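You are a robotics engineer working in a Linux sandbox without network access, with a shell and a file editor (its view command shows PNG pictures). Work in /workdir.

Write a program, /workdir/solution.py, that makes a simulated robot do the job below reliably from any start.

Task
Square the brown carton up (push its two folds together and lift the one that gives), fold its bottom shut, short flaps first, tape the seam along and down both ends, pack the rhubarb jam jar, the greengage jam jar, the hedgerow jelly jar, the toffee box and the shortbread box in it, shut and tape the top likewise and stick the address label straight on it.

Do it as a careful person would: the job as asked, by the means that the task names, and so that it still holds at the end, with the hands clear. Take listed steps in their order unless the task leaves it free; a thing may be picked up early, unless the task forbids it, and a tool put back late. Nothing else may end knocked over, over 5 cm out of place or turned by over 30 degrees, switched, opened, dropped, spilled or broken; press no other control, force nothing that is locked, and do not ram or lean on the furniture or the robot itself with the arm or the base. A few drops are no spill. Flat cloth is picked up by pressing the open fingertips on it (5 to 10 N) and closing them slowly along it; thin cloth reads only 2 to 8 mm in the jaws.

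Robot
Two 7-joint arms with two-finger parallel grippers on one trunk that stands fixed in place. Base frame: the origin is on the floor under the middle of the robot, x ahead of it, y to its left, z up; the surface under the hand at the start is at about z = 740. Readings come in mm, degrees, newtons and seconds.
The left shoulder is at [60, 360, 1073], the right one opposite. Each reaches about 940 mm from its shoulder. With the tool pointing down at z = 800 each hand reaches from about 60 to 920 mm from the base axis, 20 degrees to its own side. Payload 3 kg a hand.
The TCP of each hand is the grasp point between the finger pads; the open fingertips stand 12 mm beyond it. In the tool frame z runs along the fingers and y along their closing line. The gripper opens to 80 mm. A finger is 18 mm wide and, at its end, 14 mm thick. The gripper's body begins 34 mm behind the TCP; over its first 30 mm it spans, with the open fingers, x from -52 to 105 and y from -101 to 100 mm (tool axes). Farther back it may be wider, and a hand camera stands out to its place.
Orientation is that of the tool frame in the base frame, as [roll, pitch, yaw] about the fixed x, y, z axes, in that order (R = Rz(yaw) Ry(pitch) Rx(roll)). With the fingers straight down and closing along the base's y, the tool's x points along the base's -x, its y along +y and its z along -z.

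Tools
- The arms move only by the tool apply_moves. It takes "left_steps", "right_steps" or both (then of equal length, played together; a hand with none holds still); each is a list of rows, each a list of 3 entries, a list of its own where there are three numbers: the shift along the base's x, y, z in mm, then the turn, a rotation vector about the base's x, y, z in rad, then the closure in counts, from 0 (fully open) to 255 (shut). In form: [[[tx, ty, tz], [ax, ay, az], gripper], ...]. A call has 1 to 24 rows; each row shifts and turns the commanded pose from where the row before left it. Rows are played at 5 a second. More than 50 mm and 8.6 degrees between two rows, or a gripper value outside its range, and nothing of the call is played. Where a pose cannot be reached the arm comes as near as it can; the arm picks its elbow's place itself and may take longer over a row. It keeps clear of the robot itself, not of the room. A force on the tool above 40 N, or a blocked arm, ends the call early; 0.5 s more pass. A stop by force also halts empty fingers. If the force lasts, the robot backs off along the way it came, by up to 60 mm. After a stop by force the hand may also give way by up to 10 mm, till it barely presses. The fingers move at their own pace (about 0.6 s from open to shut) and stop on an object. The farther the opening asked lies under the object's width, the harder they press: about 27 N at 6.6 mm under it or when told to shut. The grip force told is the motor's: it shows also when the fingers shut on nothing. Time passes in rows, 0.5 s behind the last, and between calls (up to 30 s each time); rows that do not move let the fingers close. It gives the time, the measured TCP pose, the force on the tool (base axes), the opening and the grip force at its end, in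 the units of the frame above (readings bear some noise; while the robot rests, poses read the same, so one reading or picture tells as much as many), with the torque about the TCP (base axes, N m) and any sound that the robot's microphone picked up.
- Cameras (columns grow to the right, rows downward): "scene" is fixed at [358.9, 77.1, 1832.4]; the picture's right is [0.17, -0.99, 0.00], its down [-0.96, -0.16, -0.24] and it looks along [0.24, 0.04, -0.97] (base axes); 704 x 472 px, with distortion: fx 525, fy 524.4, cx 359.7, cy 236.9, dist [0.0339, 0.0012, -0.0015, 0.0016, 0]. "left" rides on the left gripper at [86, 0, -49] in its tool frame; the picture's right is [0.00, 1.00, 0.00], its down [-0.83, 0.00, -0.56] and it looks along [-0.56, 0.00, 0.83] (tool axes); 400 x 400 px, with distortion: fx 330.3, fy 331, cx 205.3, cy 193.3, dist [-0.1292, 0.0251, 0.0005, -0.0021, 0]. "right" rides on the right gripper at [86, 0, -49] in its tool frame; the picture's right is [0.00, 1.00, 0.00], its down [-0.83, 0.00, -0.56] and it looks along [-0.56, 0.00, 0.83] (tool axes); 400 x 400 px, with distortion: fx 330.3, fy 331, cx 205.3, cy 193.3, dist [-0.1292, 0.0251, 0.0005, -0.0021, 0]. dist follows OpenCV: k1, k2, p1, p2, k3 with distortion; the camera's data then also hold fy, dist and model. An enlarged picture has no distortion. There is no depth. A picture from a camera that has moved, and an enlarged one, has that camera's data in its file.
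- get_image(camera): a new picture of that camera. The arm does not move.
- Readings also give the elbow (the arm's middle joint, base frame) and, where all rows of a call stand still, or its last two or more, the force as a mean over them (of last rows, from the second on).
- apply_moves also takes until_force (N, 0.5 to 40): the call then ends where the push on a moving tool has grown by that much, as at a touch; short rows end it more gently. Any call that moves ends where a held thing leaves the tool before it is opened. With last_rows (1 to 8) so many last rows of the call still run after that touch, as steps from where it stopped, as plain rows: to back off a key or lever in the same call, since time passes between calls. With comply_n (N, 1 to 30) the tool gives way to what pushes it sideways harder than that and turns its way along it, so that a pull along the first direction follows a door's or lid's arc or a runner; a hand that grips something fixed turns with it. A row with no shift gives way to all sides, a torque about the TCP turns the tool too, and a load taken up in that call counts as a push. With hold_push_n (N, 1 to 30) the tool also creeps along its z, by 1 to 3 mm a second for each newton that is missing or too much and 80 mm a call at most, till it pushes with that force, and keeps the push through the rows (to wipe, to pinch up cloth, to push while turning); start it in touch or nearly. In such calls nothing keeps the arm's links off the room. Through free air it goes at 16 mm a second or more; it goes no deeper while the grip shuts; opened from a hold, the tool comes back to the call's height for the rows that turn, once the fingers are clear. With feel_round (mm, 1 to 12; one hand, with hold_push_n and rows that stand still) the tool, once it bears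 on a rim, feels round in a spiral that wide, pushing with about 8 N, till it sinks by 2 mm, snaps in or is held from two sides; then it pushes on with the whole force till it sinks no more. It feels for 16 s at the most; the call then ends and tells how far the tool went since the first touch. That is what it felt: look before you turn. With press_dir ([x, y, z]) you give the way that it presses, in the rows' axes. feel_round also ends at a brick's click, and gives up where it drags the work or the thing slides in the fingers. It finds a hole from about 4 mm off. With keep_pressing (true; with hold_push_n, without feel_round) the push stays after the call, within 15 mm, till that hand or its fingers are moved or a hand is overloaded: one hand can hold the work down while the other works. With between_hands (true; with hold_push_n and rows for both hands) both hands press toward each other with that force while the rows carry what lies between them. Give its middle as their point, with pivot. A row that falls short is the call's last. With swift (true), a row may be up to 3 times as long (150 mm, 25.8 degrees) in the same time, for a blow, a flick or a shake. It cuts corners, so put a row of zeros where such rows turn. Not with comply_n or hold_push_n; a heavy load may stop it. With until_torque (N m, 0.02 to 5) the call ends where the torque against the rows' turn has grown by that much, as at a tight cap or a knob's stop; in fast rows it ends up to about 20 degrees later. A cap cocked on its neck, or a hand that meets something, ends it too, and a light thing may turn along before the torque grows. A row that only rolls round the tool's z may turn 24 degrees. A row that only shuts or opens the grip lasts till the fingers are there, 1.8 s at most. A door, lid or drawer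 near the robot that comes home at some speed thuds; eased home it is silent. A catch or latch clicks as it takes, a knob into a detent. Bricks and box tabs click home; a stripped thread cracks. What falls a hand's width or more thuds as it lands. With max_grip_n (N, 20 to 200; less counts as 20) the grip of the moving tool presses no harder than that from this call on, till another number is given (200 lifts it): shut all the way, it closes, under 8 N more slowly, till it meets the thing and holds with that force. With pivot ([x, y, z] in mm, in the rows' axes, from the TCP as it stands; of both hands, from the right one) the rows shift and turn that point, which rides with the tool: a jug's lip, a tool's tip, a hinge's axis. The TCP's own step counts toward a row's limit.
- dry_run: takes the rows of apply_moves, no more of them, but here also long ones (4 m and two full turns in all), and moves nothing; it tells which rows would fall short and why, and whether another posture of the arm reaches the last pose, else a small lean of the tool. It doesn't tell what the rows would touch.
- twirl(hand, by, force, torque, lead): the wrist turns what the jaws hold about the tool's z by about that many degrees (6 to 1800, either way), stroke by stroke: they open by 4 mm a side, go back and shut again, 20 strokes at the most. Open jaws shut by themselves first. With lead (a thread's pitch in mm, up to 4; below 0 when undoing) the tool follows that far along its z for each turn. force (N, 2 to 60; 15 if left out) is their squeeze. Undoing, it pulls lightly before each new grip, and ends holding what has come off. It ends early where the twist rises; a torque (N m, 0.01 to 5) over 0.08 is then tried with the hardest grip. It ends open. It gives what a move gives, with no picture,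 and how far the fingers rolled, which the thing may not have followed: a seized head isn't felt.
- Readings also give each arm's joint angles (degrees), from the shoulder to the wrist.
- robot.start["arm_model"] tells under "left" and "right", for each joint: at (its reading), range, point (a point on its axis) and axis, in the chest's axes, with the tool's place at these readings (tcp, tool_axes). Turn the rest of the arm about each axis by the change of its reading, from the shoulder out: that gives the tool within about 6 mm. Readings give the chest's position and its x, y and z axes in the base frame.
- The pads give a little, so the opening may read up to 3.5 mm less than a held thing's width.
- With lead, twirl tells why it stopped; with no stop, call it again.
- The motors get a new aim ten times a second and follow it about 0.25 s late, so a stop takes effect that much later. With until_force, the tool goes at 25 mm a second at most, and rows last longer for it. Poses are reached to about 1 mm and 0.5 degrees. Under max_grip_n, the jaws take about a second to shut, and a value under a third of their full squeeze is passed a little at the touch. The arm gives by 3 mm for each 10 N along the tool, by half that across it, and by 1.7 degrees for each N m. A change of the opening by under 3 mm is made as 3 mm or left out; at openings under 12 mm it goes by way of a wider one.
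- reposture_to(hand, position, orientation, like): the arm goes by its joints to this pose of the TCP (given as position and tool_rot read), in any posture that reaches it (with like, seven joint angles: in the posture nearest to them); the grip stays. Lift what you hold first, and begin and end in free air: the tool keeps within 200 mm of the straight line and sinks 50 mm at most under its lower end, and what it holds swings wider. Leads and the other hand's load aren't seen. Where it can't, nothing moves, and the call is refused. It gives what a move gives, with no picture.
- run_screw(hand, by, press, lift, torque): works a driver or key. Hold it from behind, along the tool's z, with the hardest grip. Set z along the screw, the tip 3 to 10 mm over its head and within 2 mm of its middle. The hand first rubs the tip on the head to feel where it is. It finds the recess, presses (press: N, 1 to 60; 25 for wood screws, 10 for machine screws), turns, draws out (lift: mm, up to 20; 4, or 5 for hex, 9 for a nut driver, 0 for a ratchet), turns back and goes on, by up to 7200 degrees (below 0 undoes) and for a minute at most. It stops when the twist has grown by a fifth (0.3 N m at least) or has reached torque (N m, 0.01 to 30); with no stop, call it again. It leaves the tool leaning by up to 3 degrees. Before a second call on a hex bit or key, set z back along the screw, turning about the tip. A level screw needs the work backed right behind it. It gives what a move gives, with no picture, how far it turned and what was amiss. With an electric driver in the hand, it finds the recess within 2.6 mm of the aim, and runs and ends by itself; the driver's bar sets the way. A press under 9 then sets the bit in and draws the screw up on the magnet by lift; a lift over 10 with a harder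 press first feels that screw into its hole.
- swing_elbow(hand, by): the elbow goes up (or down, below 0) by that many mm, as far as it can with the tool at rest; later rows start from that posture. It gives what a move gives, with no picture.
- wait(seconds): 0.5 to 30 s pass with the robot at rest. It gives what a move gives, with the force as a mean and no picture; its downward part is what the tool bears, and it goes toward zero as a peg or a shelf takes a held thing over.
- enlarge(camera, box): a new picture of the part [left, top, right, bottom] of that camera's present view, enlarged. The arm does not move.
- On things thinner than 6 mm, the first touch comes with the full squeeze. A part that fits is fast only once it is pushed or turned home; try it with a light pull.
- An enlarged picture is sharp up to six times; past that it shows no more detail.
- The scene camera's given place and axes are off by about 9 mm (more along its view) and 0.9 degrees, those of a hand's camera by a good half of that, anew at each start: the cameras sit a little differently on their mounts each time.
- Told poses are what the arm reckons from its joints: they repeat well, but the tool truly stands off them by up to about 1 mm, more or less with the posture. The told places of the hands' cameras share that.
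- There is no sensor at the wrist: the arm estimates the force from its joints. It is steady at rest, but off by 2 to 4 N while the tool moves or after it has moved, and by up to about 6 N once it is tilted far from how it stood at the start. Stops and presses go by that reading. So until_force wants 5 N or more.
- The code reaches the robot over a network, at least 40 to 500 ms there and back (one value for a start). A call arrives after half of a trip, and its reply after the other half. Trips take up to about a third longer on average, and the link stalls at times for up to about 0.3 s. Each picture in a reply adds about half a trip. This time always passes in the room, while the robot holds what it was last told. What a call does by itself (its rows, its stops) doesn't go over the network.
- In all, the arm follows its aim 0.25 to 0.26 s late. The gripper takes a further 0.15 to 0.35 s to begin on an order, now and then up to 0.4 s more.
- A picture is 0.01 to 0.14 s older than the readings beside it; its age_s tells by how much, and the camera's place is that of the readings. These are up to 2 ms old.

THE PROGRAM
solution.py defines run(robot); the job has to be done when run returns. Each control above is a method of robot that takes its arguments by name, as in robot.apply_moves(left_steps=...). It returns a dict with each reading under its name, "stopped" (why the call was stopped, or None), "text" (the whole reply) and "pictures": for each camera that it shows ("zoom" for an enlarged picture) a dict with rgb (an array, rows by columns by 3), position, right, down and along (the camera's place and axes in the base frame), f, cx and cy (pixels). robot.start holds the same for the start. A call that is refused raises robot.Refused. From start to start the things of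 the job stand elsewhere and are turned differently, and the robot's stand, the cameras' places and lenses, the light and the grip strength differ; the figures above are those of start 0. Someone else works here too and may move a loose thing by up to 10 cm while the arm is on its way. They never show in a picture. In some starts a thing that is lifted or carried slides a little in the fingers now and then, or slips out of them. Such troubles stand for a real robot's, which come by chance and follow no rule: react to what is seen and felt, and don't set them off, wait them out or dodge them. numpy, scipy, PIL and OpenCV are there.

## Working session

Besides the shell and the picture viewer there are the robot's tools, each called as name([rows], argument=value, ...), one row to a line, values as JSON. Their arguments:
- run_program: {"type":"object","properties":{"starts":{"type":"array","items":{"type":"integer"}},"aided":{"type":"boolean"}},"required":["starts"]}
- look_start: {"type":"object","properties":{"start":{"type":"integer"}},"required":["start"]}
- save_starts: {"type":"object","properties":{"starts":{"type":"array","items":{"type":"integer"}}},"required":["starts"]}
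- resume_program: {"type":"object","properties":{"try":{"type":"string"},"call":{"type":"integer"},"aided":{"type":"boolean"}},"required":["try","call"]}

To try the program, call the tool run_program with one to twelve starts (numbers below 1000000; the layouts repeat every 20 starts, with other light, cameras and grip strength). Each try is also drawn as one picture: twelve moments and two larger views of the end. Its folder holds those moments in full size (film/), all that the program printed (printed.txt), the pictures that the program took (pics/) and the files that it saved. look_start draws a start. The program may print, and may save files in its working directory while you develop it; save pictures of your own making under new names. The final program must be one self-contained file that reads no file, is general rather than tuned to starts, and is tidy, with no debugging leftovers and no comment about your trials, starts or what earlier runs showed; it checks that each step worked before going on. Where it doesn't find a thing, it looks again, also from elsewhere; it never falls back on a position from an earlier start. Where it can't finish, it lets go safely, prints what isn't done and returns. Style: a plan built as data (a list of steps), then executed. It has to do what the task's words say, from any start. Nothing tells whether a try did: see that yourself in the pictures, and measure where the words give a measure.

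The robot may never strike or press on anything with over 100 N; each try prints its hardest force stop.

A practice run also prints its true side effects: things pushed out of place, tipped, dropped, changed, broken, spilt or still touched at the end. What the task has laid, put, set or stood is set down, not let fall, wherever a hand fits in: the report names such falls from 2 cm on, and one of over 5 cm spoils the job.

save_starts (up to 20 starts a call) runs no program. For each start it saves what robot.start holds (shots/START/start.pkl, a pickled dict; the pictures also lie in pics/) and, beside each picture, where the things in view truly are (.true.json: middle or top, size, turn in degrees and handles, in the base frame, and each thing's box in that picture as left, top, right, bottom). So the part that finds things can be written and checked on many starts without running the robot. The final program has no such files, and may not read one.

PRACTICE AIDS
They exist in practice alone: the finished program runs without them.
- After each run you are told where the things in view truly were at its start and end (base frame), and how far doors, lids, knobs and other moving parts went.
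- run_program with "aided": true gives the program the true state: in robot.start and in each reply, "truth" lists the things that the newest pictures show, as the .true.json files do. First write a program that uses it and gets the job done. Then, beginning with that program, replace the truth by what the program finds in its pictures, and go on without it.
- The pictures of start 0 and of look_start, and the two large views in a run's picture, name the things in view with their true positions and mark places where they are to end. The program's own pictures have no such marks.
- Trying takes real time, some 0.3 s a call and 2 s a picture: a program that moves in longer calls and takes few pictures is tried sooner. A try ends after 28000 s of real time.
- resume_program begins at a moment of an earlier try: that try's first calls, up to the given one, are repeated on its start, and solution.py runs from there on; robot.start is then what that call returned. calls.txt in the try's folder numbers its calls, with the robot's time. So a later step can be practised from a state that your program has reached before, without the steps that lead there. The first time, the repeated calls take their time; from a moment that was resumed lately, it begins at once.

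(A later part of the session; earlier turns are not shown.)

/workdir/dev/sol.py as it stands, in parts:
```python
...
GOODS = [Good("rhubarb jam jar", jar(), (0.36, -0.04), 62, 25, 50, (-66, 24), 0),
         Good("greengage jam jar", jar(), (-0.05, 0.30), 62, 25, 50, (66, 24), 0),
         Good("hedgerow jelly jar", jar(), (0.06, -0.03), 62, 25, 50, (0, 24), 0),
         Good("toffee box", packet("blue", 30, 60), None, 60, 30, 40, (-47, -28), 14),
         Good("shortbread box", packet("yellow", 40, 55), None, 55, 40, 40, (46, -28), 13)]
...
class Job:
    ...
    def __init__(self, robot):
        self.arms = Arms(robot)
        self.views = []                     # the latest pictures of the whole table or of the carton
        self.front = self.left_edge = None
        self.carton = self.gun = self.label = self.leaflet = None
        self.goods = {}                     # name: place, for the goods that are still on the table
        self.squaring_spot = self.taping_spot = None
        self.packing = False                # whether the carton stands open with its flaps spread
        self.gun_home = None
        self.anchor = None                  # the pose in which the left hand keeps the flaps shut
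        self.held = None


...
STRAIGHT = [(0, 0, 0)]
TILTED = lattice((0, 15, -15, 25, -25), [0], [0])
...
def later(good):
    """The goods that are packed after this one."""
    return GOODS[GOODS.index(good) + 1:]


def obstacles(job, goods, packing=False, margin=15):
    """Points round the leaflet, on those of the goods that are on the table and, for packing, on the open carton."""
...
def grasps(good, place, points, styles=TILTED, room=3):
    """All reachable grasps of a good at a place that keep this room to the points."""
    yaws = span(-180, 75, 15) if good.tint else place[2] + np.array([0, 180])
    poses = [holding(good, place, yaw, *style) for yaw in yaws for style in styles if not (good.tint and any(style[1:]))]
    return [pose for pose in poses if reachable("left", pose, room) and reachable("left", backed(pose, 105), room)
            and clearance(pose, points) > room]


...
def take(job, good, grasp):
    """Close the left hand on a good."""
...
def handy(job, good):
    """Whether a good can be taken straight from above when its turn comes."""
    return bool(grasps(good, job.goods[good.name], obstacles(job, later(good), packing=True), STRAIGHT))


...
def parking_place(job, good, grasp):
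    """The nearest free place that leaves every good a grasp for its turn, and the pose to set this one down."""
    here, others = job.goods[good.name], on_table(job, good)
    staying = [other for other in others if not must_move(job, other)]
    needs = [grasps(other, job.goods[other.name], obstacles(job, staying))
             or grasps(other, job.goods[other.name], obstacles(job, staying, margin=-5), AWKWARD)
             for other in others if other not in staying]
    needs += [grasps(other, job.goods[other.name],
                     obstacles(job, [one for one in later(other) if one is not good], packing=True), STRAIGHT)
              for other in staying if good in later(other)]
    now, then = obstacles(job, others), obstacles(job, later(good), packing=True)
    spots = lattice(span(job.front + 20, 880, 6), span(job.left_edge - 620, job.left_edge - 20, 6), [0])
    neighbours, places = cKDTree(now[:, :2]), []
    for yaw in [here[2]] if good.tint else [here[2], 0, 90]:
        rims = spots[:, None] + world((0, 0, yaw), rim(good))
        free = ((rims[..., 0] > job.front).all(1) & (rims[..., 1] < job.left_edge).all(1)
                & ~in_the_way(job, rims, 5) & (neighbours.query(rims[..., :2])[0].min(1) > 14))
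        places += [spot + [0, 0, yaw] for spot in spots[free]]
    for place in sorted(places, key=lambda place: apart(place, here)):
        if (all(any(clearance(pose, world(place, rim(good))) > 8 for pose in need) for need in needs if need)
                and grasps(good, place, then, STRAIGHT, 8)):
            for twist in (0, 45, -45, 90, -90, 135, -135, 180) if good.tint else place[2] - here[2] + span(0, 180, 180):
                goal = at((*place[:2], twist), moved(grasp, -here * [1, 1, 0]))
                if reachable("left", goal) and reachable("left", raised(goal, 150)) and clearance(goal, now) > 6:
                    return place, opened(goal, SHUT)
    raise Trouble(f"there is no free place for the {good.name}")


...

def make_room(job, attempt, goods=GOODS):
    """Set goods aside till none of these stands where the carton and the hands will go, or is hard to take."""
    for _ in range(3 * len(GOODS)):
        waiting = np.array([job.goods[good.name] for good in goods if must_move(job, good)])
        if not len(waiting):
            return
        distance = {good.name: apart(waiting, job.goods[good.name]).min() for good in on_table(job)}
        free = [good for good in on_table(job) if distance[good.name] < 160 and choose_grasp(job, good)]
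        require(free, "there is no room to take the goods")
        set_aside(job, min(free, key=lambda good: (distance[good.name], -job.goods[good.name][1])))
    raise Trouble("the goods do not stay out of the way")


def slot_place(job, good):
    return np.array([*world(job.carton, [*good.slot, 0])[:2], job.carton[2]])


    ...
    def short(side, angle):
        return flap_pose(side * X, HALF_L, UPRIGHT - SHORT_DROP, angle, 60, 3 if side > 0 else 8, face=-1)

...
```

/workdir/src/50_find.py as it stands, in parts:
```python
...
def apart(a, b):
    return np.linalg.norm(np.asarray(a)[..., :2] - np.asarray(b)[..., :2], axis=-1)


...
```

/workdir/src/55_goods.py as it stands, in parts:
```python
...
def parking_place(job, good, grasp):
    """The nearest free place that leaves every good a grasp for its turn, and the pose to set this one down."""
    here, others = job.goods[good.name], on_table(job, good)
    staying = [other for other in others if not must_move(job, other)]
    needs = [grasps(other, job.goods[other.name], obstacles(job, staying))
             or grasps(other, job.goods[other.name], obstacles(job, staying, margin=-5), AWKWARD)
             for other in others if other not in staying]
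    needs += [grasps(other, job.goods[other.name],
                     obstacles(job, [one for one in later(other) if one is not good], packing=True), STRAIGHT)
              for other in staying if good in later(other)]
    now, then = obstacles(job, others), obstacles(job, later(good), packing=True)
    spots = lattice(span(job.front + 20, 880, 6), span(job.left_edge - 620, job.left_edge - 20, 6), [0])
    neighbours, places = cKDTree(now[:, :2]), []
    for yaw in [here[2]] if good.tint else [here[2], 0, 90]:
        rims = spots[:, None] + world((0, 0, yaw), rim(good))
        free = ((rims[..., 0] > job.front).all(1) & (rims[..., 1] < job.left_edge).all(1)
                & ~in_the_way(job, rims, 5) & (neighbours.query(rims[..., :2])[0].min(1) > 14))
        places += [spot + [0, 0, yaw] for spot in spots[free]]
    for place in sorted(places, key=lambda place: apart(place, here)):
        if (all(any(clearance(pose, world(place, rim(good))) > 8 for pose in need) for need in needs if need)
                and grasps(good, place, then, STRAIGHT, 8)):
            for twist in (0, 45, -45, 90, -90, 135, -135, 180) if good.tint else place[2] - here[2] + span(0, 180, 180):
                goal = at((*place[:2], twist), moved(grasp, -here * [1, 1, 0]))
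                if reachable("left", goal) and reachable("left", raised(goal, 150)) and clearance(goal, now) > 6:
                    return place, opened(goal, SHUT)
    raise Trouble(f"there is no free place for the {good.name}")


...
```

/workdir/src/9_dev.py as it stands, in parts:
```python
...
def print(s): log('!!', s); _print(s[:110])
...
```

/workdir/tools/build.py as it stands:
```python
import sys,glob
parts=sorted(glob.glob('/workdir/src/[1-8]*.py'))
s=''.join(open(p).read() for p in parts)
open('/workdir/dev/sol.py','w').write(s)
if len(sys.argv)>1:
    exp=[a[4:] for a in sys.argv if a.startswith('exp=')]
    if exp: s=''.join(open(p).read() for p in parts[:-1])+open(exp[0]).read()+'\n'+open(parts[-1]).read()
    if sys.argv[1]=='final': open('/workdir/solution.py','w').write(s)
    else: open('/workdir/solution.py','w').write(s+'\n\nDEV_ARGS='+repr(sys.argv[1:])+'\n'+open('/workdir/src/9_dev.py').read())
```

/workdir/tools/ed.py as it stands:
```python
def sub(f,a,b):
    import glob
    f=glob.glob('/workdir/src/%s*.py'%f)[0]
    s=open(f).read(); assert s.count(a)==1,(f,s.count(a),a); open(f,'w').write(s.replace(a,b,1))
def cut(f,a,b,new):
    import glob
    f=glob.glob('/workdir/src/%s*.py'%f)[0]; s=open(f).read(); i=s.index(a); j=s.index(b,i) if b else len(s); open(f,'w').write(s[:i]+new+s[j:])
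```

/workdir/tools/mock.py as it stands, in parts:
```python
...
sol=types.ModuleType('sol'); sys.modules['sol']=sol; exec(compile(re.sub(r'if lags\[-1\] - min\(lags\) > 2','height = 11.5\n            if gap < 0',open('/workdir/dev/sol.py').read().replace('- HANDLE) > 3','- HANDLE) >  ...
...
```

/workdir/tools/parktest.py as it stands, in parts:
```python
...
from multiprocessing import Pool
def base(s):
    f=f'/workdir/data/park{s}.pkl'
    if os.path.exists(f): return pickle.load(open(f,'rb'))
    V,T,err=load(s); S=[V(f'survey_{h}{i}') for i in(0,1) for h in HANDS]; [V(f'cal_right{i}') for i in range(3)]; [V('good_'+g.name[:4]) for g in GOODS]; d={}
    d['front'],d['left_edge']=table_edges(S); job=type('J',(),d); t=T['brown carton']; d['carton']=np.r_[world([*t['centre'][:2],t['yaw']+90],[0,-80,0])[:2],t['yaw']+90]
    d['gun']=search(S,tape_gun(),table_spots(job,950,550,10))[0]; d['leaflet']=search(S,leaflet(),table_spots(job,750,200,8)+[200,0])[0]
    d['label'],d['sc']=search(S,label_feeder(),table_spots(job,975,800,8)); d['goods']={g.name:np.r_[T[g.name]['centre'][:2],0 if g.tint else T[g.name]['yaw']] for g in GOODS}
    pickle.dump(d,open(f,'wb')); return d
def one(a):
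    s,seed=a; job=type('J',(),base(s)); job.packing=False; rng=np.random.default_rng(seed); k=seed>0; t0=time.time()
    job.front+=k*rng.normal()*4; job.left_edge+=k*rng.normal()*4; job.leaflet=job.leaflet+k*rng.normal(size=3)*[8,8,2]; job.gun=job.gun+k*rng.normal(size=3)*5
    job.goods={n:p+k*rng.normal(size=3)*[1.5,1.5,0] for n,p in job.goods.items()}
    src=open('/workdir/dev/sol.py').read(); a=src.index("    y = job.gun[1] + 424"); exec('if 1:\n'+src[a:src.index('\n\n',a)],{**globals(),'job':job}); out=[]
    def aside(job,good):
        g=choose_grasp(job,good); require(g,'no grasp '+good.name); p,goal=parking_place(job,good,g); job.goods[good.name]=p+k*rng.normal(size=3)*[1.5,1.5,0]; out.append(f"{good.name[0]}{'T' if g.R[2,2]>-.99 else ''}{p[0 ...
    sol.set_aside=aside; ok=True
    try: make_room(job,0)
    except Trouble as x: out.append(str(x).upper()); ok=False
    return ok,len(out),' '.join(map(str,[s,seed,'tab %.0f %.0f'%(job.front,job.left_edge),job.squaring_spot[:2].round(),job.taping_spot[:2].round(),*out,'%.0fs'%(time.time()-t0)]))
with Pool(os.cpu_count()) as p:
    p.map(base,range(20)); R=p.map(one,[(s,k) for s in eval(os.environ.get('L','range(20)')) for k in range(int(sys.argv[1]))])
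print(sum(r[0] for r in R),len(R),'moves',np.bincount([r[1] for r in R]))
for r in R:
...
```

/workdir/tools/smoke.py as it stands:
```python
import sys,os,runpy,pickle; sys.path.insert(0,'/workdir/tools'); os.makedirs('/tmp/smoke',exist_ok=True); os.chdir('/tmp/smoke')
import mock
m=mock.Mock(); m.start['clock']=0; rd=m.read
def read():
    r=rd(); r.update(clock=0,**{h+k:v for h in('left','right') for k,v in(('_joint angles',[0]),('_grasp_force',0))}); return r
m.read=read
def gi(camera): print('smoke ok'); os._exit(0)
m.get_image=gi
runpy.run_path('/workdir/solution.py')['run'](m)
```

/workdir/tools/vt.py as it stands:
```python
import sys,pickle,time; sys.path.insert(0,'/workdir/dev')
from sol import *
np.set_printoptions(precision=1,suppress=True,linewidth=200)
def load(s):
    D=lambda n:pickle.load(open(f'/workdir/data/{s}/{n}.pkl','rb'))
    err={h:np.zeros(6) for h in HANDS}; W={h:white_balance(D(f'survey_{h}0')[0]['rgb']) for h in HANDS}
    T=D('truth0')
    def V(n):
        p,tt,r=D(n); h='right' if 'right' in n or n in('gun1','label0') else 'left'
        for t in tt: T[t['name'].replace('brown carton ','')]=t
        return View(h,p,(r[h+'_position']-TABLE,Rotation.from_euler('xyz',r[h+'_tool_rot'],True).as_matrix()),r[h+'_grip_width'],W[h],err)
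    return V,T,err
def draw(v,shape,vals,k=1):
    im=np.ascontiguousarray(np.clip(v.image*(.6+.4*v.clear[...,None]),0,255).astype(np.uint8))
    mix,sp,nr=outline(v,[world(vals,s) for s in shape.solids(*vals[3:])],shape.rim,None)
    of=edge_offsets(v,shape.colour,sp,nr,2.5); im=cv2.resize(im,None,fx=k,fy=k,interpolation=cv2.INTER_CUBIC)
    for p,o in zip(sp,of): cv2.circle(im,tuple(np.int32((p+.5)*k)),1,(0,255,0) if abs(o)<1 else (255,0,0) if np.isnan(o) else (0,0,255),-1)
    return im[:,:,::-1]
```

```bash
cd /workdir; python3 - <<'E'
import sys; sys.path.insert(0,'tools')
from ed import *
sub('50', '''        self.gun_home = None
''', '''        self.styles = STRAIGHT              # the grasps that count when a good's place is judged
        self.gun_home = None
''')
sub('55', '''    """Whether a good can be taken straight from above when its turn comes."""
    return bool(grasps(good, job.goods[good.name], obstacles(job, later(good), packing=True), STRAIGHT))''',
'''    """Whether a good is easy to take when its turn comes."""
    return bool(grasps(good, job.goods[good.name], obstacles(job, later(good), packing=True), job.styles))''')
sub('55', "if one is not good], packing=True), STRAIGHT)", "if one is not good], packing=True), job.styles)")
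sub('55', "and grasps(good, place, then, STRAIGHT, 8)):", "and grasps(good, place, then, job.styles, 8)):")
sub('55', '''    """Set goods aside till none of these stands where the carton and the hands will go, or is hard to take."""
''', '''    """Set goods aside till none of these stands where the carton and the hands will go, or is hard to take.

    Packing needs a straight grasp; before that, a place with a tilted one will do where room is short.
    """
    job.styles = TILTED if attempt > 1 and not job.packing else STRAIGHT
''')
s=open('tools/parktest.py').read()
s=s.replace('''    try: make_room(job,0)
    except''','''    try:
        try: make_room(job,0)
        except Trouble: out.append('RELAX'); make_room(job,2)
        job.packing=True; job.carton=job.taping_spot
        for g in GOODS: make_room(job,0,[g]); del job.goods[g.name]
    except''').replace("r[1]>6","r[1]>5")
open('tools/parktest.py','w').write(s)
E
python3 tools/build.py; L=[13] timeout 560 python3 tools/parktest.py 110 | tail
```

```text
106 110 moves [  0   0   0   0   0 106   4]
13 13 tab 263 380 [500.  15.] [500. 110.] g356,348 h657,306 s729,336 r820,348 RELAX THERE IS NO FREE PLACE FOR THE TOFFEE BOX 5s
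13 26 tab 248 380 [500.   6.] [500. 110.] g352,348 h658,306 s718,336 RELAX r802,354 THERE IS NO FREE PLACE FOR THE TOFFEE BOX 8s
13 55 tab 259 380 [500.  13.] [500. 110.] g357,348 h658,306 s730,336 r820,342 RELAX THERE IS NO FREE PLACE FOR THE TOFFEE BOX 5s
13 101 tab 253 384 [500.  15.] [500. 110.] g363,352 h658,304 s718,340 r802,358 RELAX THERE IS NO FREE PLACE FOR THE TOFFEE BOX 6s
```

```bash
cd /workdir; cp src_bak_2240/55_goods.py src_bak_2240/50_find.py src/; python3 - <<'E'
import sys; sys.path.insert(0,'tools')
from ed import *
sub('55', "key=lambda place: apart(place, here)):", "key=lambda place: apart(place, here) - 2 * place[1]):")
sub('55', '"""The nearest free place that leaves', '"""A free place, near by and toward the table\'s edge, that leaves')
s=open('tools/parktest.py').read()
s=s.replace('''        try: make_room(job,0)
        except Trouble: out.append('RELAX'); make_room(job,2)
''','''        make_room(job,0)
''')
open('tools/parktest.py','w').write(s)
E
python3 tools/build.py; L=[13] timeout 560 python3 tools/parktest.py 110 | tail;  L=[13] timeout 100 python3 tools/parktest.py 4 v | tail
```

```text
13 61 tab 254 388 [500.  10.] [500. 110.] g382,362 h640,362 s724,362 r802,362 THERE IS NO FREE PLACE FOR THE TOFFEE BOX 4s
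13 62 tab 252 386 [500.   5.] [500. 110.] g380,360 h639,360 s717,360 r802,360 THERE IS NO FREE PLACE FOR THE TOFFEE BOX 4s
13 70 tab 256 388 [500.   8.] [500. 110.] g383,362 h641,362 s724,362 r832,362 THERE IS NO FREE PLACE FOR THE TOFFEE BOX 4s
13 81 tab 258 395 [500.  13.] [500. 110.] g387,369 h639,369 s724,369 r826,369 THERE IS NO FREE PLACE FOR THE TOFFEE BOX 4s
13 85 tab 261 388 [500.   8.] [500. 110.] g383,362 h634,362 s718,362 r796,362 THERE IS NO FREE PLACE FOR THE TOFFEE BOX 4s
13 87 tab 258 391 [500.  10.] [500. 110.] g380,365 h639,365 s723,365 r832,365 THERE IS NO FREE PLACE FOR THE TOFFEE BOX 4s
13 94 tab 260 394 [500.   9.] [500. 110.] g382,368 h640,368 s718,368 r796,368 THERE IS NO FREE PLACE FOR THE TOFFEE BOX 4s
13 98 tab 252 387 [500.   4.] [500. 109.] g380,361 h639,361 s699,331 r784,361 THERE IS NO FREE PLACE FOR THE TOFFEE BOX 4s
13 101 tab 253 384 [500.  15.] [500. 110.] g369,358 h640,358 s724,358 r832,358 THERE IS NO FREE PLACE FOR THE TOFFEE BOX 4s
13 107 tab 258 384 [500.   3.] [500. 108.] g386,358 h633,358 s717,358 r820,358 THERE IS NO FREE PLACE FOR THE TOFFEE BOX 4s
4 4 moves [0 0 0 0 0 4]
13 0 tab 256 392 [500.   6.] [500. 110.] g384,366 h641,366 s725,366 r808,366 t701,300 4s
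13 1 tab 257 395 [500.   3.] [500. 108.] g380,369 h639,369 s717,369 r561,369 t802,369 4s
13 2 tab 257 390 [500.   4.] [500. 109.] g384,364 h641,364 s725,364 r671,304 t808,364 3s
13 3 tab 264 382 [500.  -4.] [500. 101.] g380,356 h639,356 s724,356 r832,356 t705,290 3s
```

```bash
cd /workdir; cp src_bak_2240/55_goods.py src/; python3 tools/build.py; python3 -u tools/smoke.py | tail -1; python3 tools/build.py tries=3
cat > /tmp/pk2.sh <<'E'
cd /workdir; rm -rf /tmp/w; mkdir -p /tmp/w
for k in "(distance[good.name], -good.half)" "(distance[good.name], job.goods[good.name][1])" "(distance[good.name], -job.goods[good.name][0])"; do
python3 - "$k" <<'P'
import sys,os
k=sys.argv[1]; sys.argv=['x','70']; os.environ['L']='[13]'
src=open('/workdir/tools/parktest.py').read()
a=src.index('def base')
exec(src[:a]); s=open('/workdir/dev/sol.py').read(); f=s[s.index('def make_room'):s.index('def slot_place')].replace('(distance[good.name], -job.goods[good.name][1])',k); exec(f,sol.__dict__); make_room=sol.make_room
print(k); exec(src[a:])
P
done
E
nohup bash /tmp/pk2.sh > /tmp/pk2.out 2>&1 &
```

```text
Not done: fold the long bottom flaps; tape the bottom; put the tape gun back; check the bottom tape; turn the 
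```

run_program(starts=[60,62,63,64,70,73,77,78], aided=true)

```text
start 60: the program ran to its end; ended at 1126 s after 455 calls; force stops 0; side effects: none; picture: runs/078_start60/film.png
truly, at the start (base frame, mm): brown carton middle [576.0, 115.0, 742.0], turned -75.0 degrees; rhubarb jam jar middle [629.0, 390.0, 771.0], turned -165.0 degrees; brown carton inside top [533.0, 103.0, 823.0], turned -75.0 degrees; greengage jam jar middle [727.0, 374.0, 771.0], turned -154.0 degrees; hedgerow jelly jar middle [596.0, 306.0, 771.0], turned 161.0 degrees; toffee box middle [701.0, 473.0, 770.0], turned -24.0 degrees; shortbread box middle [837.0, 418.0, 767.0], turned 154.0 degrees; address label middle [735.0, -370.0, 815.0], turned -90.0 degrees; brown carton back bottom flap middle [529.0, -63.0, 751.0], turned to 0.0 degrees (shut 90.0, open 0.0); brown carton front bottom flap middle [488.0, 91.0, 742.0], turned to 0.0 degrees (shut 90.0, open 0.0); brown carton left bottom flap middle [482.0, 126.0, 748.0], turned to 0.0 degrees (shut 90.0, open 0.0); brown carton back wall middle [617.0, -40.0, 751.0], turned to 178.0 degrees (shut 90.0, open 0.0); brown carton left wall middle [567.0, 149.0, 748.0], turned to 2.0 degrees (shut 90.0, open 0.0)
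truly, at the end (base frame, mm): brown carton middle [572.0, 192.0, 792.0], turned 0.0 degrees; address label middle [567.0, 73.0, 845.0], turned -90.0 degrees; brown carton front top flap middle [572.0, 152.0, 843.0], turned to 90.2 degrees (shut 90.0, open 0.0); brown carton left top flap middle [499.0, 111.0, 839.0], turned to 90.0 degrees (shut 90.0, open 0.0); brown carton left wall middle [458.0, 110.0, 792.0], turned to 88.2 degrees (shut 90.0, open 0.0); brown carton back top flap middle [577.0, 69.0, 843.0], turned to 90.2 degrees (shut 90.0, open 0.0); brown carton right top flap middle [651.0, 110.0, 839.0], turned to 90.0 degrees (shut 90.0, open 0.0)
truly, parts that move: brown carton back bottom flap turns from 90 (shut) to 0 (open) degrees: 0 at the start, -0.4 to 90.3 on the way, 90 at the end; brown carton front bottom flap turns from 90 (shut) to 0 (open) degrees: 0 at the start, 0 to 90.3 on the way, 90 at the end; brown carton left bottom flap turns from 90 (shut) to 0 (open) degrees: 0 at the start, 0 to 143.5 on the way, 89.7 at the end; brown carton back wall turns from 90 (shut) to 0 (open) degrees: 178 at the start, 49.3 to 178 on the way, 91.8 at the end; brown carton left wall turns from 90 (shut) to 0 (open) degrees: 2 at the start, 2 to 130.7 on the way, 88.2 at the end; brown carton back top flap turns from 90 (shut) to 0 (open) degrees: 0 at the start, -139.1 to 90.3 on the way, 90.2 at the end; brown carton front top flap turns from 90 (shut) to 0 (open) degrees: 0 at the start, -140.2 to 90.3 on the way, 90.2 at the end; brown carton left top flap turns from 90 (shut) to 0 (open) degrees: 0 at the start, -25.6 to 108.6 on the way, 90 at the end
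The carton is packed, taped and labelled.

start 62: the program ran to its end; ended at 751 s after 328 calls; force stops 2, the hardest at 40 N; side effects: none; picture: runs/078_start62/film.png
truly, at the start (base frame, mm): brown carton middle [595.0, -5.0, 742.0], turned -90.0 degrees; rhubarb jam jar middle [456.0, 200.0, 771.0], turned -66.0 degrees; brown carton inside top [550.0, -5.0, 823.0], turned -90.0 degrees; greengage jam jar middle [794.0, 251.0, 771.0], turned 114.0 degrees; hedgerow jelly jar middle [548.0, 253.0, 771.0], turned -152.0 degrees; toffee box middle [800.0, 90.0, 770.0], turned 20.0 degrees; shortbread box middle [628.0, 288.0, 767.0], turned 106.0 degrees; address label middle [685.0, -520.0, 815.0], turned -90.0 degrees; brown carton back bottom flap middle [504.0, -165.0, 751.0], turned to 0.0 degrees (shut 90.0, open 0.0); brown carton back wall middle [595.0, -165.0, 751.0], turned to 178.0 degrees (shut 90.0, open 0.0); brown carton left bottom flap middle [508.0, 30.0, 748.0], turned to 0.0 degrees (shut 90.0, open 0.0); brown carton left wall middle [595.0, 30.0, 748.0], turned to 2.0 degrees (shut 90.0, open 0.0); brown carton back top flap middle [686.0, -165.0, 751.0], turned to 0.0 degrees (shut 90.0, open 0.0); brown carton front bottom flap middle [504.0, -5.0, 742.0], turned to 0.0 degrees (shut 90.0, open 0.0); brown carton left top flap middle [682.0, 30.0, 748.0], turned to 0.0 degrees (shut 90.0, open 0.0); red tape gun middle [619.0, -373.0, 769.0], turned 5.0 degrees
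truly, at the end (base frame, mm): brown carton middle [543.0, 151.0, 792.0], turned -2.0 degrees; rhubarb jam jar middle [437.0, 320.0, 771.0], turned -65.0 degrees; brown carton inside top [539.0, 69.0, 748.0], turned -2.0 degrees; greengage jam jar middle [794.0, 251.0, 771.0], turned 114.0 degrees; hedgerow jelly jar middle [488.0, 324.0, 771.0], turned -155.0 degrees; toffee box middle [778.0, 97.0, 770.0], turned 0.0 degrees; shortbread box middle [629.0, 337.0, 767.0], turned 106.0 degrees; address label middle [685.0, -520.0, 815.0], turned -90.0 degrees; brown carton front top flap middle [544.0, 191.0, 847.0], turned to -84.9 degrees (shut 90.0, open 0.0); red tape gun middle [620.0, -373.0, 769.0], turned 5.0 degrees; brown carton left top flap middle [407.0, 74.0, 876.0], turned to -25.7 degrees (shut 90.0, open 0.0); label feeder middle [711.0, -520.0, 777.0], turned -90.0 degrees; brown carton back top flap middle [539.0, -54.0, 847.0], turned to -84.0 degrees (shut 90.0, open 0.0)
truly, parts that move: brown carton back bottom flap turns from 90 (shut) to 0 (open) degrees: 0 at the start, -0.3 to 90.3 on the way, 90 at the end; brown carton back wall turns from 90 (shut) to 0 (open) degrees: 178 at the start, 49.5 to 178 on the way, 91.7 at the end; brown carton left bottom flap turns from 90 (shut) to 0 (open) degrees: 0 at the start, 0 to 142.2 on the way, 89.8 at the end; brown carton left wall turns from 90 (shut) to 0 (open) degrees: 2 at the start, 2 to 130.5 on the way, 88.3 at the end; brown carton back top flap turns from 90 (shut) to 0 (open) degrees: 0 at the start, -138.6 to 0.9 on the way, -84 at the end; brown carton front bottom flap turns from 90 (shut) to 0 (open) degrees: 0 at the start, 0 to 90.3 on the way, 90.1 at the end; brown carton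 left top flap turns from 90 (shut) to 0 (open) degrees: 0 at the start, -25.7 to 0 on the way, -25.7 at the end; brown carton front top flap turns from 90 (shut) to 0 (open) degrees: 0 at the start, -139.9 to 1.1 on the way, -84.9 at the end
square the carton up: stopped in row 13 (right hand): the force on the tool passed its limit at 40 N (the read
pack the rhubarb jam jar: stopped in row 2 (left hand): the force on the tool changed by as much as was asked
pack the rhubarb jam jar: stopped in row 2 (left hand): the force on the tool changed by as much as was asked
pack the rhubarb jam jar: stopped in row 2 (left hand): the force on the tool changed by as much as was asked
pack the rhubarb jam jar: stopped in row 2 (left hand): the force on the tool changed by as much as was asked
pack the rhubarb jam jar: stopped in row 2 (left hand): the force on the tool passed its limit at 40 N (the re
pack the rhubarb jam jar: stopped in row 2 (left hand): the force on the tool changed by as much as was asked
pack the rhubarb jam jar: stopped in row 2 (left hand): the force on the tool changed by as much as was asked
pack the rhubarb jam jar: stopped in row 2 (left hand): the force on the tool changed by as much as was asked
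Not done: pack the rhubarb jam jar; pack the greengage jam jar; pack the hedgerow jelly jar; pack the toffee b

start 63: the program ran to its end; ended at 1204 s after 518 calls; force stops 0; side effects: none; picture: runs/078_start63/film.png
truly, at the start (base frame, mm): brown carton middle [604.0, 57.0, 742.0], turned -76.0 degrees; rhubarb jam jar middle [482.0, 299.0, 771.0], turned -50.0 degrees; brown carton inside top [560.0, 46.0, 823.0], turned -76.0 degrees; greengage jam jar middle [597.0, 236.0, 771.0], turned 162.0 degrees; hedgerow jelly jar middle [454.0, 211.0, 771.0], turned 11.0 degrees; toffee box middle [644.0, 324.0, 770.0], turned 15.0 degrees; shortbread box middle [739.0, 379.0, 767.0], turned -131.0 degrees; address label middle [685.0, -470.0, 815.0], turned -90.0 degrees; brown carton back bottom flap middle [554.0, -120.0, 751.0], turned to 0.0 degrees (shut 90.0, open 0.0); brown carton back wall middle [642.0, -98.0, 751.0], turned to 178.0 degrees (shut 90.0, open 0.0); brown carton front bottom flap middle [515.0, 35.0, 742.0], turned to 0.0 degrees (shut 90.0, open 0.0); brown carton left bottom flap middle [510.0, 70.0, 748.0], turned to 0.0 degrees (shut 90.0, open 0.0); brown carton left wall middle [595.0, 91.0, 748.0], turned to 2.0 degrees (shut 90.0, open 0.0); brown carton back top flap middle [731.0, -76.0, 751.0], turned to 0.0 degrees (shut 90.0, open 0.0); red tape gun middle [615.0, -311.0, 769.0], turned -1.0 degrees; brown carton left top flap middle [680.0, 112.0, 748.0], turned to 0.0 degrees (shut 90.0, open 0.0)
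truly, at the end (base frame, mm): brown carton middle [536.0, 187.0, 792.0], turned -1.0 degrees; address label middle [541.0, 69.0, 845.0], turned -90.0 degrees; brown carton front top flap middle [535.0, 146.0, 843.0], turned to 90.2 degrees (shut 90.0, open 0.0); brown carton left top flap middle [460.0, 107.0, 839.0], turned to 90.0 degrees (shut 90.0, open 0.0); red tape gun middle [617.0, -313.0, 769.0], turned 0.0 degrees; label feeder middle [711.0, -470.0, 777.0], turned -90.0 degrees; brown carton left wall middle [420.0, 107.0, 792.0], turned to 88.4 degrees (shut 90.0, open 0.0); brown carton right top flap middle [613.0, 103.0, 839.0], turned to 90.0 degrees (shut 90.0, open 0.0); brown carton back top flap middle [538.0, 64.0, 843.0], turned to 90.2 degrees (shut 90.0, open 0.0)
truly, parts that move: brown carton back bottom flap turns from 90 (shut) to 0 (open) degrees: 0 at the start, -0.3 to 90.3 on the way, 90 at the end; brown carton back wall turns from 90 (shut) to 0 (open) degrees: 178 at the start, 49.4 to 178 on the way, 91.6 at the end; brown carton front bottom flap turns from 90 (shut) to 0 (open) degrees: 0 at the start, 0 to 90.3 on the way, 90 at the end; brown carton left bottom flap turns from 90 (shut) to 0 (open) degrees: 0 at the start, 0 to 142.2 on the way, 89.7 at the end; brown carton left wall turns from 90 (shut) to 0 (open) degrees: 2 at the start, 2 to 130.6 on the way, 88.4 at the end; brown carton back top flap turns from 90 (shut) to 0 (open) degrees: 0 at the start, -139.3 to 90.3 on the way, 90.2 at the end; brown carton left top flap turns from 90 (shut) to 0 (open) degrees: 0 at the start, -25.3 to 107 on the way, 90 at the end; brown carton front top flap turns from 90 (shut) to 0 (open) degrees: 0 at the start, -138.8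 to 90.3 on the way, 90.2 at the end
pack the greengage jam jar: the greengage jam jar is not between the fingers
pack the greengage jam jar: the greengage jam jar stands where it is hard to take
pack the shortbread box: stopped in row 6 (left hand): the held thing left the tool
pack the shortbread box: stopped in row 10 (left hand): the held thing left the tool
The carton is packed, taped and labelled.

start 64: the program ran to its end; ended at 1096 s after 455 calls; force stops 0; side effects: none; picture: runs/078_start64/film.png
truly, at the start (base frame, mm): brown carton middle [516.0, 91.0, 742.0], turned -96.0 degrees; rhubarb jam jar middle [542.0, 274.0, 771.0], turned -104.0 degrees; brown carton inside top [472.0, 96.0, 823.0], turned -96.0 degrees; greengage jam jar middle [466.0, 291.0, 771.0], turned -173.0 degrees; hedgerow jelly jar middle [782.0, 313.0, 771.0], turned -8.0 degrees; toffee box middle [758.0, 397.0, 770.0], turned -68.0 degrees; shortbread box middle [668.0, 318.0, 767.0], turned -9.0 degrees; address label middle [635.0, -420.0, 815.0], turned -90.0 degrees; brown carton back wall middle [499.0, -68.0, 751.0], turned to 178.0 degrees (shut 90.0, open 0.0); brown carton back bottom flap middle [408.0, -58.0, 751.0], turned to 0.0 degrees (shut 90.0, open 0.0); brown carton back top flap middle [590.0, -78.0, 751.0], turned to 0.0 degrees (shut 90.0, open 0.0); brown carton front bottom flap middle [426.0, 101.0, 742.0], turned to 0.0 degrees (shut 90.0, open 0.0); brown carton left wall middle [520.0, 126.0, 748.0], turned to 2.0 degrees (shut 90.0, open 0.0); brown carton left bottom flap middle [433.0, 135.0, 748.0], turned to 0.0 degrees (shut 90.0, open 0.0); brown carton front top flap middle [607.0, 81.0, 742.0], turned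 to 0.0 degrees (shut 90.0, open 0.0); brown carton left top flap middle [607.0, 116.0, 748.0], turned to 0.0 degrees (shut 90.0, open 0.0)
truly, at the end (base frame, mm): brown carton middle [545.0, 183.0, 792.0], turned -1.0 degrees; address label middle [537.0, 63.0, 845.0], turned -91.0 degrees; brown carton front top flap middle [545.0, 142.0, 843.0], turned to 90.2 degrees (shut 90.0, open 0.0); red tape gun middle [571.0, -269.0, 769.0], turned 2.0 degrees; label feeder middle [661.0, -420.0, 777.0], turned -90.0 degrees; brown carton left top flap middle [470.0, 103.0, 839.0], turned to 90.0 degrees (shut 90.0, open 0.0); brown carton left wall middle [429.0, 103.0, 792.0], turned to 88.5 degrees (shut 90.0, open 0.0); brown carton right top flap middle [622.0, 99.0, 839.0], turned to 90.0 degrees (shut 90.0, open 0.0); brown carton back top flap middle [548.0, 60.0, 843.0], turned to 90.2 degrees (shut 90.0, open 0.0)
truly, parts that move: brown carton back wall turns from 90 (shut) to 0 (open) degrees: 178 at the start, 49.2 to 178 on the way, 91.5 at the end; brown carton back bottom flap turns from 90 (shut) to 0 (open) degrees: 0 at the start, -0.2 to 90.3 on the way, 90 at the end; brown carton back top flap turns from 90 (shut) to 0 (open) degrees: 0 at the start, -138 to 90.3 on the way, 90.2 at the end; brown carton front bottom flap turns from 90 (shut) to 0 (open) degrees: 0 at the start, 0 to 90.3 on the way, 90 at the end; brown carton left wall turns from 90 (shut) to 0 (open) degrees: 2 at the start, 2 to 130.8 on the way, 88.5 at the end; brown carton left bottom flap turns from 90 (shut) to 0 (open) degrees: 0 at the start, 0 to 143.9 on the way, 89.7 at the end; brown carton front top flap turns from 90 (shut) to 0 (open) degrees: 0 at the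 start, -138.2 to 90.3 on the way, 90.2 at the end; brown carton left top flap turns from 90 (shut) to 0 (open) degrees: 0 at the start, -25.4 to 108.1 on the way, 90 at the end
clear the work spot: stopped in row 4 (left hand): the held thing left the tool
The carton is packed, taped and labelled.

start 70: the program ran to its end; ended at 1185 s after 458 calls; force stops 0; side effects: none; picture: runs/078_start70/film.png
truly, at the start (base frame, mm): brown carton middle [615.0, -17.0, 742.0], turned -99.0 degrees; rhubarb jam jar middle [684.0, 194.0, 771.0], turned 172.0 degrees; brown carton inside top [571.0, -10.0, 823.0], turned -99.0 degrees; greengage jam jar middle [541.0, 341.0, 771.0], turned -164.0 degrees; hedgerow jelly jar middle [751.0, 338.0, 771.0], turned -71.0 degrees; toffee box middle [778.0, 215.0, 770.0], turned 135.0 degrees; shortbread box middle [505.0, 256.0, 767.0], turned -9.0 degrees; address label middle [663.0, -525.0, 815.0], turned -87.0 degrees; brown carton back bottom flap middle [499.0, -160.0, 751.0], turned to 0.0 degrees (shut 90.0, open 0.0); brown carton right bottom flap middle [498.0, -196.0, 745.0], turned to -0.0 degrees (shut 90.0, open 0.0); brown carton back wall middle [590.0, -175.0, 751.0], turned to 178.0 degrees (shut 90.0, open 0.0); brown carton right wall middle [584.0, -209.0, 745.0], turned to 2.0 degrees (shut 90.0, open 0.0); brown carton back top flap middle [680.0, -189.0, 751.0], turned to 0.0 degrees (shut 90.0, open 0.0); red tape gun middle [601.0, -366.0, 769.0], turned 1.0 degrees; brown carton front bottom flap middle [525.0, -2.0, 742.0], turned to 0.0 degrees (shut 90.0, open 0.0); brown carton left bottom flap middle [534.0, 32.0, 748.0], turned to 0.0 degrees (shut 90.0, open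 0.0)
truly, at the end (base frame, mm): brown carton middle [543.0, 153.0, 792.0], turned 0.0 degrees; address label middle [538.0, 32.0, 845.0], turned -90.0 degrees; red tape gun middle [602.0, -361.0, 769.0], turned 0.0 degrees; brown carton front top flap middle [543.0, 112.0, 843.0], turned to 90.2 degrees (shut 90.0, open 0.0); brown carton left top flap middle [469.0, 72.0, 839.0], turned to 89.9 degrees (shut 90.0, open 0.0); label feeder middle [689.0, -524.0, 777.0], turned -87.0 degrees
truly, parts that move: brown carton back bottom flap turns from 90 (shut) to 0 (open) degrees: 0 at the start, 0 to 90.3 on the way, 90 at the end; brown carton right bottom flap turns from 90 (shut) to 0 (open) degrees: -0 at the start, -0 to 142.3 on the way, 89.7 at the end; brown carton back wall turns from 90 (shut) to 0 (open) degrees: 178 at the start, 48.8 to 178 on the way, 91.6 at the end; brown carton right wall turns from 90 (shut) to 0 (open) degrees: 2 at the start, 2 to 131.2 on the way, 88.4 at the end; brown carton back top flap turns from 90 (shut) to 0 (open) degrees: 0 at the start, -139.3 to 90.3 on the way, 90.2 at the end; brown carton front bottom flap turns from 90 (shut) to 0 (open) degrees: 0 at the start, 0 to 90.3 on the way, 90 at the end; brown carton left bottom flap turns from 90 (shut) to 0 (open) degrees: 0 at the start, 0 to 141.6 on the way, 89.7 at the end; brown carton left wall turns from 90 (shut) to 0 (open) degrees: 2 at the start, 2 to 131.2 on the way, 88.4 at the end
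The carton is packed, taped and labelled.

start 73: the program ran to its end; ended at 1349 s after 516 calls; force stops 1, the hardest at 40 N; side effects: none; picture: runs/078_start73/film.png
truly, at the start (base frame, mm): brown carton middle [391.0, 18.0, 742.0], turned -90.0 degrees; rhubarb jam jar middle [357.0, 185.0, 771.0], turned 106.0 degrees; brown carton inside top [346.0, 18.0, 823.0], turned -90.0 degrees; greengage jam jar middle [382.0, 315.0, 771.0], turned 20.0 degrees; hedgerow jelly jar middle [638.0, 300.0, 771.0], turned 8.0 degrees; toffee box middle [664.0, 96.0, 770.0], turned -16.0 degrees; shortbread box middle [456.0, 248.0, 767.0], turned 98.0 degrees; address label middle [519.0, -527.0, 815.0], turned -91.0 degrees; brown carton back top flap middle [483.0, -141.0, 751.0], turned to 0.0 degrees (shut 90.0, open 0.0); brown carton right top flap middle [479.0, -176.0, 745.0], turned to -0.0 degrees (shut 90.0, open 0.0); carton leaflet middle [835.0, 37.0, 873.0], turned -87.0 degrees; brown carton front top flap middle [482.0, 19.0, 742.0], turned to 0.0 degrees (shut 90.0, open 0.0); red tape gun middle [537.0, -342.0, 769.0], turned 1.0 degrees; brown carton back wall middle [392.0, -142.0, 751.0], turned to 178.0 degrees (shut 90.0, open 0.0); brown carton left top flap middle [478.0, 54.0, 748.0], turned to 0.0 degrees (shut 90.0, open 0.0); brown carton right wall middle [392.0, -177.0, 745.0], turned to 2.0 degrees (shut 90.0, open 0.0)
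truly, at the end (base frame, mm): brown carton middle [500.0, 181.0, 792.0], turned 0.0 degrees; address label middle [507.0, 60.0, 845.0], turned -90.0 degrees; red tape gun middle [539.0, -342.0, 769.0], turned 2.0 degrees; label feeder middle [544.0, -528.0, 777.0], turned -91.0 degrees; brown carton front top flap middle [500.0, 140.0, 843.0], turned to 90.2 degrees (shut 90.0, open 0.0); brown carton right top flap middle [578.0, 98.0, 839.0], turned to 90.0 degrees (shut 90.0, open 0.0); brown carton back top flap middle [503.0, 58.0, 843.0], turned to 90.2 degrees (shut 90.0, open 0.0); brown carton left wall middle [385.0, 98.0, 792.0], turned to 88.9 degrees (shut 90.0, open 0.0)
truly, parts that move: brown carton back top flap turns from 90 (shut) to 0 (open) degrees: 0 at the start, -138.9 to 90.3 on the way, 90.2 at the end; brown carton right top flap turns from 90 (shut) to 0 (open) degrees: -0 at the start, -25.6 to 106.9 on the way, 90 at the end; brown carton front top flap turns from 90 (shut) to 0 (open) degrees: 0 at the start, -138.3 to 90.3 on the way, 90.2 at the end; brown carton back wall turns from 90 (shut) to 0 (open) degrees: 178 at the start, 48.9 to 178 on the way, 91.1 at the end; brown carton left top flap turns from 90 (shut) to 0 (open) degrees: 0 at the start, -25.1 to 104.9 on the way, 90 at the end; brown carton right wall turns from 90 (shut) to 0 (open) degrees: 2 at the start, 2 to 131.1 on the way, 88.9 at the end; brown carton back bottom flap turns from 90 (shut) to 0 (open) degrees: 0 at the start, -0.1 to 90.3 on the way, 90 at the end; brown carton front bottom flap turns from 90 (shut) to 0 (open) degrees: 0 at the start, 0 to 90.3 on the way, 90 at the end
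square the carton up: stopped in row 14 (right hand): the force on the tool passed its limit at 40 N (the read
The carton is packed, taped and labelled.

start 77: the program ran to its end; ended at 808 s after 338 calls; force stops 0; side effects: none; picture: runs/078_start77/film.png
truly, at the start (base frame, mm): brown carton middle [595.0, 236.0, 742.0], turned -109.0 degrees; rhubarb jam jar middle [479.0, 484.0, 771.0], turned 157.0 degrees; brown carton inside top [553.0, 251.0, 823.0], turned -109.0 degrees; greengage jam jar middle [430.0, 260.0, 771.0], turned -37.0 degrees; hedgerow jelly jar middle [372.0, 496.0, 771.0], turned 126.0 degrees; toffee box middle [684.0, 482.0, 770.0], turned 179.0 degrees; shortbread box middle [603.0, 439.0, 767.0], turned 78.0 degrees; address label middle [546.0, -329.0, 815.0], turned -91.0 degrees; carton leaflet middle [867.0, 10.0, 873.0], turned -92.0 degrees; brown carton back top flap middle [629.0, 55.0, 751.0], turned to 0.0 degrees (shut 90.0, open 0.0); brown carton right top flap middle [614.0, 23.0, 745.0], turned to -0.0 degrees (shut 90.0, open 0.0); brown carton left bottom flap middle [524.0, 298.0, 748.0], turned to 0.0 degrees (shut 90.0, open 0.0); red tape gun middle [578.0, -157.0, 769.0], turned 5.0 degrees; brown carton back wall middle [543.0, 85.0, 751.0], turned to 178.0 degrees (shut 90.0, open 0.0); brown carton right wall middle [531.0, 52.0, 745.0], turned to 2.0 degrees (shut 90.0, open 0.0); brown carton front bottom flap middle [509.0, 266.0, 742.0], turned to 0.0 degrees (shut 90.0, open 0.0)
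truly, at the end (base frame, mm): brown carton middle [527.0, 223.0, 792.0], turned -3.0 degrees; rhubarb jam jar middle [461.0, 169.0, 778.0], turned -175.0 degrees; greengage jam jar middle [590.0, 166.0, 778.0], turned 21.0 degrees; hedgerow jelly jar middle [526.0, 166.0, 775.0], turned 124.0 degrees; toffee box middle [476.0, 116.0, 777.0], turned -2.0 degrees; shortbread box middle [578.0, 337.0, 767.0], turned 0.0 degrees; address label middle [546.0, -329.0, 815.0], turned -91.0 degrees; brown carton front top flap middle [529.0, 263.0, 846.0], turned to -85.3 degrees (shut 90.0, open 0.0); brown carton left top flap middle [391.0, 147.0, 876.0], turned to -25.5 degrees (shut 90.0, open 0.0); label feeder middle [572.0, -329.0, 777.0], turned -91.0 degrees; brown carton left wall middle [408.0, 147.0, 792.0], turned to 88.3 degrees (shut 90.0, open 0.0); brown carton right top flap middle [660.0, 135.0, 876.0], turned to -26.2 degrees (shut 90.0, open 0.0); brown carton left bottom flap middle [449.0, 146.0, 745.0], turned to 89.8 degrees (shut 90.0, open 0.0)
truly, parts that move: brown carton back top flap turns from 90 (shut) to 0 (open) degrees: 0 at the start, -139.1 to 0.9 on the way, -84.4 at the end; brown carton right top flap turns from 90 (shut) to 0 (open) degrees: -0 at the start, -26.2 to -0 on the way, -26.2 at the end; brown carton left bottom flap turns from 90 (shut) to 0 (open) degrees: 0 at the start, 0 to 142.1 on the way, 89.8 at the end; brown carton back wall turns from 90 (shut) to 0 (open) degrees: 178 at the start, 49.5 to 178 on the way, 91.7 at the end; brown carton right wall turns from 90 (shut) to 0 (open) degrees: 2 at the start, 2 to 130.5 on the way, 88.3 at the end; brown carton front bottom flap turns from 90 (shut) to 0 (open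) degrees: 0 at the start, 0 to 90.3 on the way, 90.1 at the end; brown carton back bottom flap turns from 90 (shut) to 0 (open) degrees: 0 at the start, -0.4 to 90.3 on the way, 90 at the end; brown carton right bottom flap turns from 90 (shut) to 0 (open) degrees: -0 at the start, -0 to 141.6 on the way, 89.8 at the end
pack the shortbread box: stopped in row 12 (left hand): the held thing left the tool
pack the shortbread box: there is no room to take the goods
pack the shortbread box: there is no room to take the goods
pack the shortbread box: there is no room to take the goods
pack the shortbread box: there is no room to take the goods
pack the shortbread box: there is no room to take the goods
pack the shortbread box: there is no room to take the goods
pack the shortbread box: there is no room to take the goods
Not done: pack the shortbread box; fold the short top flaps; fold the long top flaps; tape the top; put the ta

start 78: the program ran to its end; ended at 1319 s after 507 calls; force stops 3, the hardest at 43 N; side effects: none; picture: runs/078_start78/film.png
truly, at the start (base frame, mm): brown carton middle [597.0, 102.0, 742.0], turned -89.0 degrees; rhubarb jam jar middle [718.0, 316.0, 771.0], turned -86.0 degrees; brown carton inside top [553.0, 102.0, 823.0], turned -89.0 degrees; greengage jam jar middle [453.0, 387.0, 771.0], turned 148.0 degrees; hedgerow jelly jar middle [467.0, 267.0, 771.0], turned -29.0 degrees; toffee box middle [640.0, 449.0, 770.0], turned 153.0 degrees; shortbread box middle [615.0, 327.0, 767.0], turned -106.0 degrees; address label middle [616.0, -424.0, 815.0], turned -91.0 degrees; brown carton back bottom flap middle [509.0, -59.0, 751.0], turned to 0.0 degrees (shut 90.0, open 0.0); brown carton back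 wall middle [600.0, -58.0, 751.0], turned to 178.0 degrees (shut 90.0, open 0.0); brown carton front bottom flap middle [506.0, 101.0, 742.0], turned to 0.0 degrees (shut 90.0, open 0.0); brown carton back top flap middle [691.0, -56.0, 751.0], turned to 0.0 degrees (shut 90.0, open 0.0); brown carton left bottom flap middle [509.0, 136.0, 748.0], turned to 0.0 degrees (shut 90.0, open 0.0); brown carton left wall middle [597.0, 137.0, 748.0], turned to 2.0 degrees (shut 90.0, open 0.0); red tape gun middle [599.0, -269.0, 769.0], turned 6.0 degrees; brown carton front top flap middle [689.0, 104.0, 742.0], turned to 0.0 degrees (shut 90.0, open 0.0)
truly, at the end (base frame, mm): brown carton middle [494.0, 184.0, 792.0], turned 2.0 degrees; address label middle [554.0, 70.0, 845.0], turned -94.0 degrees; brown carton front top flap middle [495.0, 143.0, 843.0], turned to 90.2 degrees (shut 90.0, open 0.0); label feeder middle [642.0, -424.0, 777.0], turned -91.0 degrees; brown carton left top flap middle [422.0, 101.0, 839.0], turned to 89.9 degrees (shut 90.0, open 0.0); red tape gun middle [605.0, -266.0, 769.0], turned 6.0 degrees; brown carton right top flap middle [575.0, 103.0, 839.0], turned to 89.9 degrees (shut 90.0, open 0.0); brown carton back top flap middle [502.0, 61.0, 843.0], turned to 90.2 degrees (shut 90.0, open 0.0); brown carton left wall middle [382.0, 99.0, 792.0], turned to 88.4 degrees (shut 90.0, open 0.0)
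truly, parts that move: brown carton back bottom flap turns from 90 (shut) to 0 (open) degrees: 0 at the start, -0.2 to 90.3 on the way, 90 at the end; brown carton back wall turns from 90 (shut) to 0 (open) degrees: 178 at the start, 49.6 to 178 on the way, 91.6 at the end; brown carton front bottom flap turns from 90 (shut) to 0 (open) degrees: 0 at the start, 0 to 90.3 on the way, 90 at the end; brown carton back top flap turns from 90 (shut) to 0 (open) degrees: 0 at the start, -138.7 to 90.3 on the way, 90.2 at the end; brown carton left bottom flap turns from 90 (shut) to 0 (open) degrees: 0 at the start, 0 to 142.8 on the way, 89.7 at the end; brown carton left wall turns from 90 (shut) to 0 (open) degrees: 2 at the start, 2 to 130.4 on the way, 88.4 at the end; brown carton front top flap turns from 90 (shut) to 0 (open) degrees: 0 at the start, -138.8 to 90.3 on the way, 90.2 at the end; brown carton left top flap turns from 90 (shut) to 0 (open) degrees: 0 at the start, -25.4 to 107.9 on the way, 89.9 at the end
put the tape gun back: stopped in row 8 (right hand): the held thing left the tool
pack the rhubarb jam jar: stopped in row 6 (left hand): the held thing left the tool
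press the label down: stopped in row 7 (right hand): the force on the tool passed its limit at 40 N (the readi
press the label down: stopped in row 6 (right hand): the force on the tool passed its limit at 43 N (the readi
press the label down: stopped in row 7 (right hand): the force on the tool passed its limit at 42 N (the readi
Not done: press the label down; check the label; clear the hands
```

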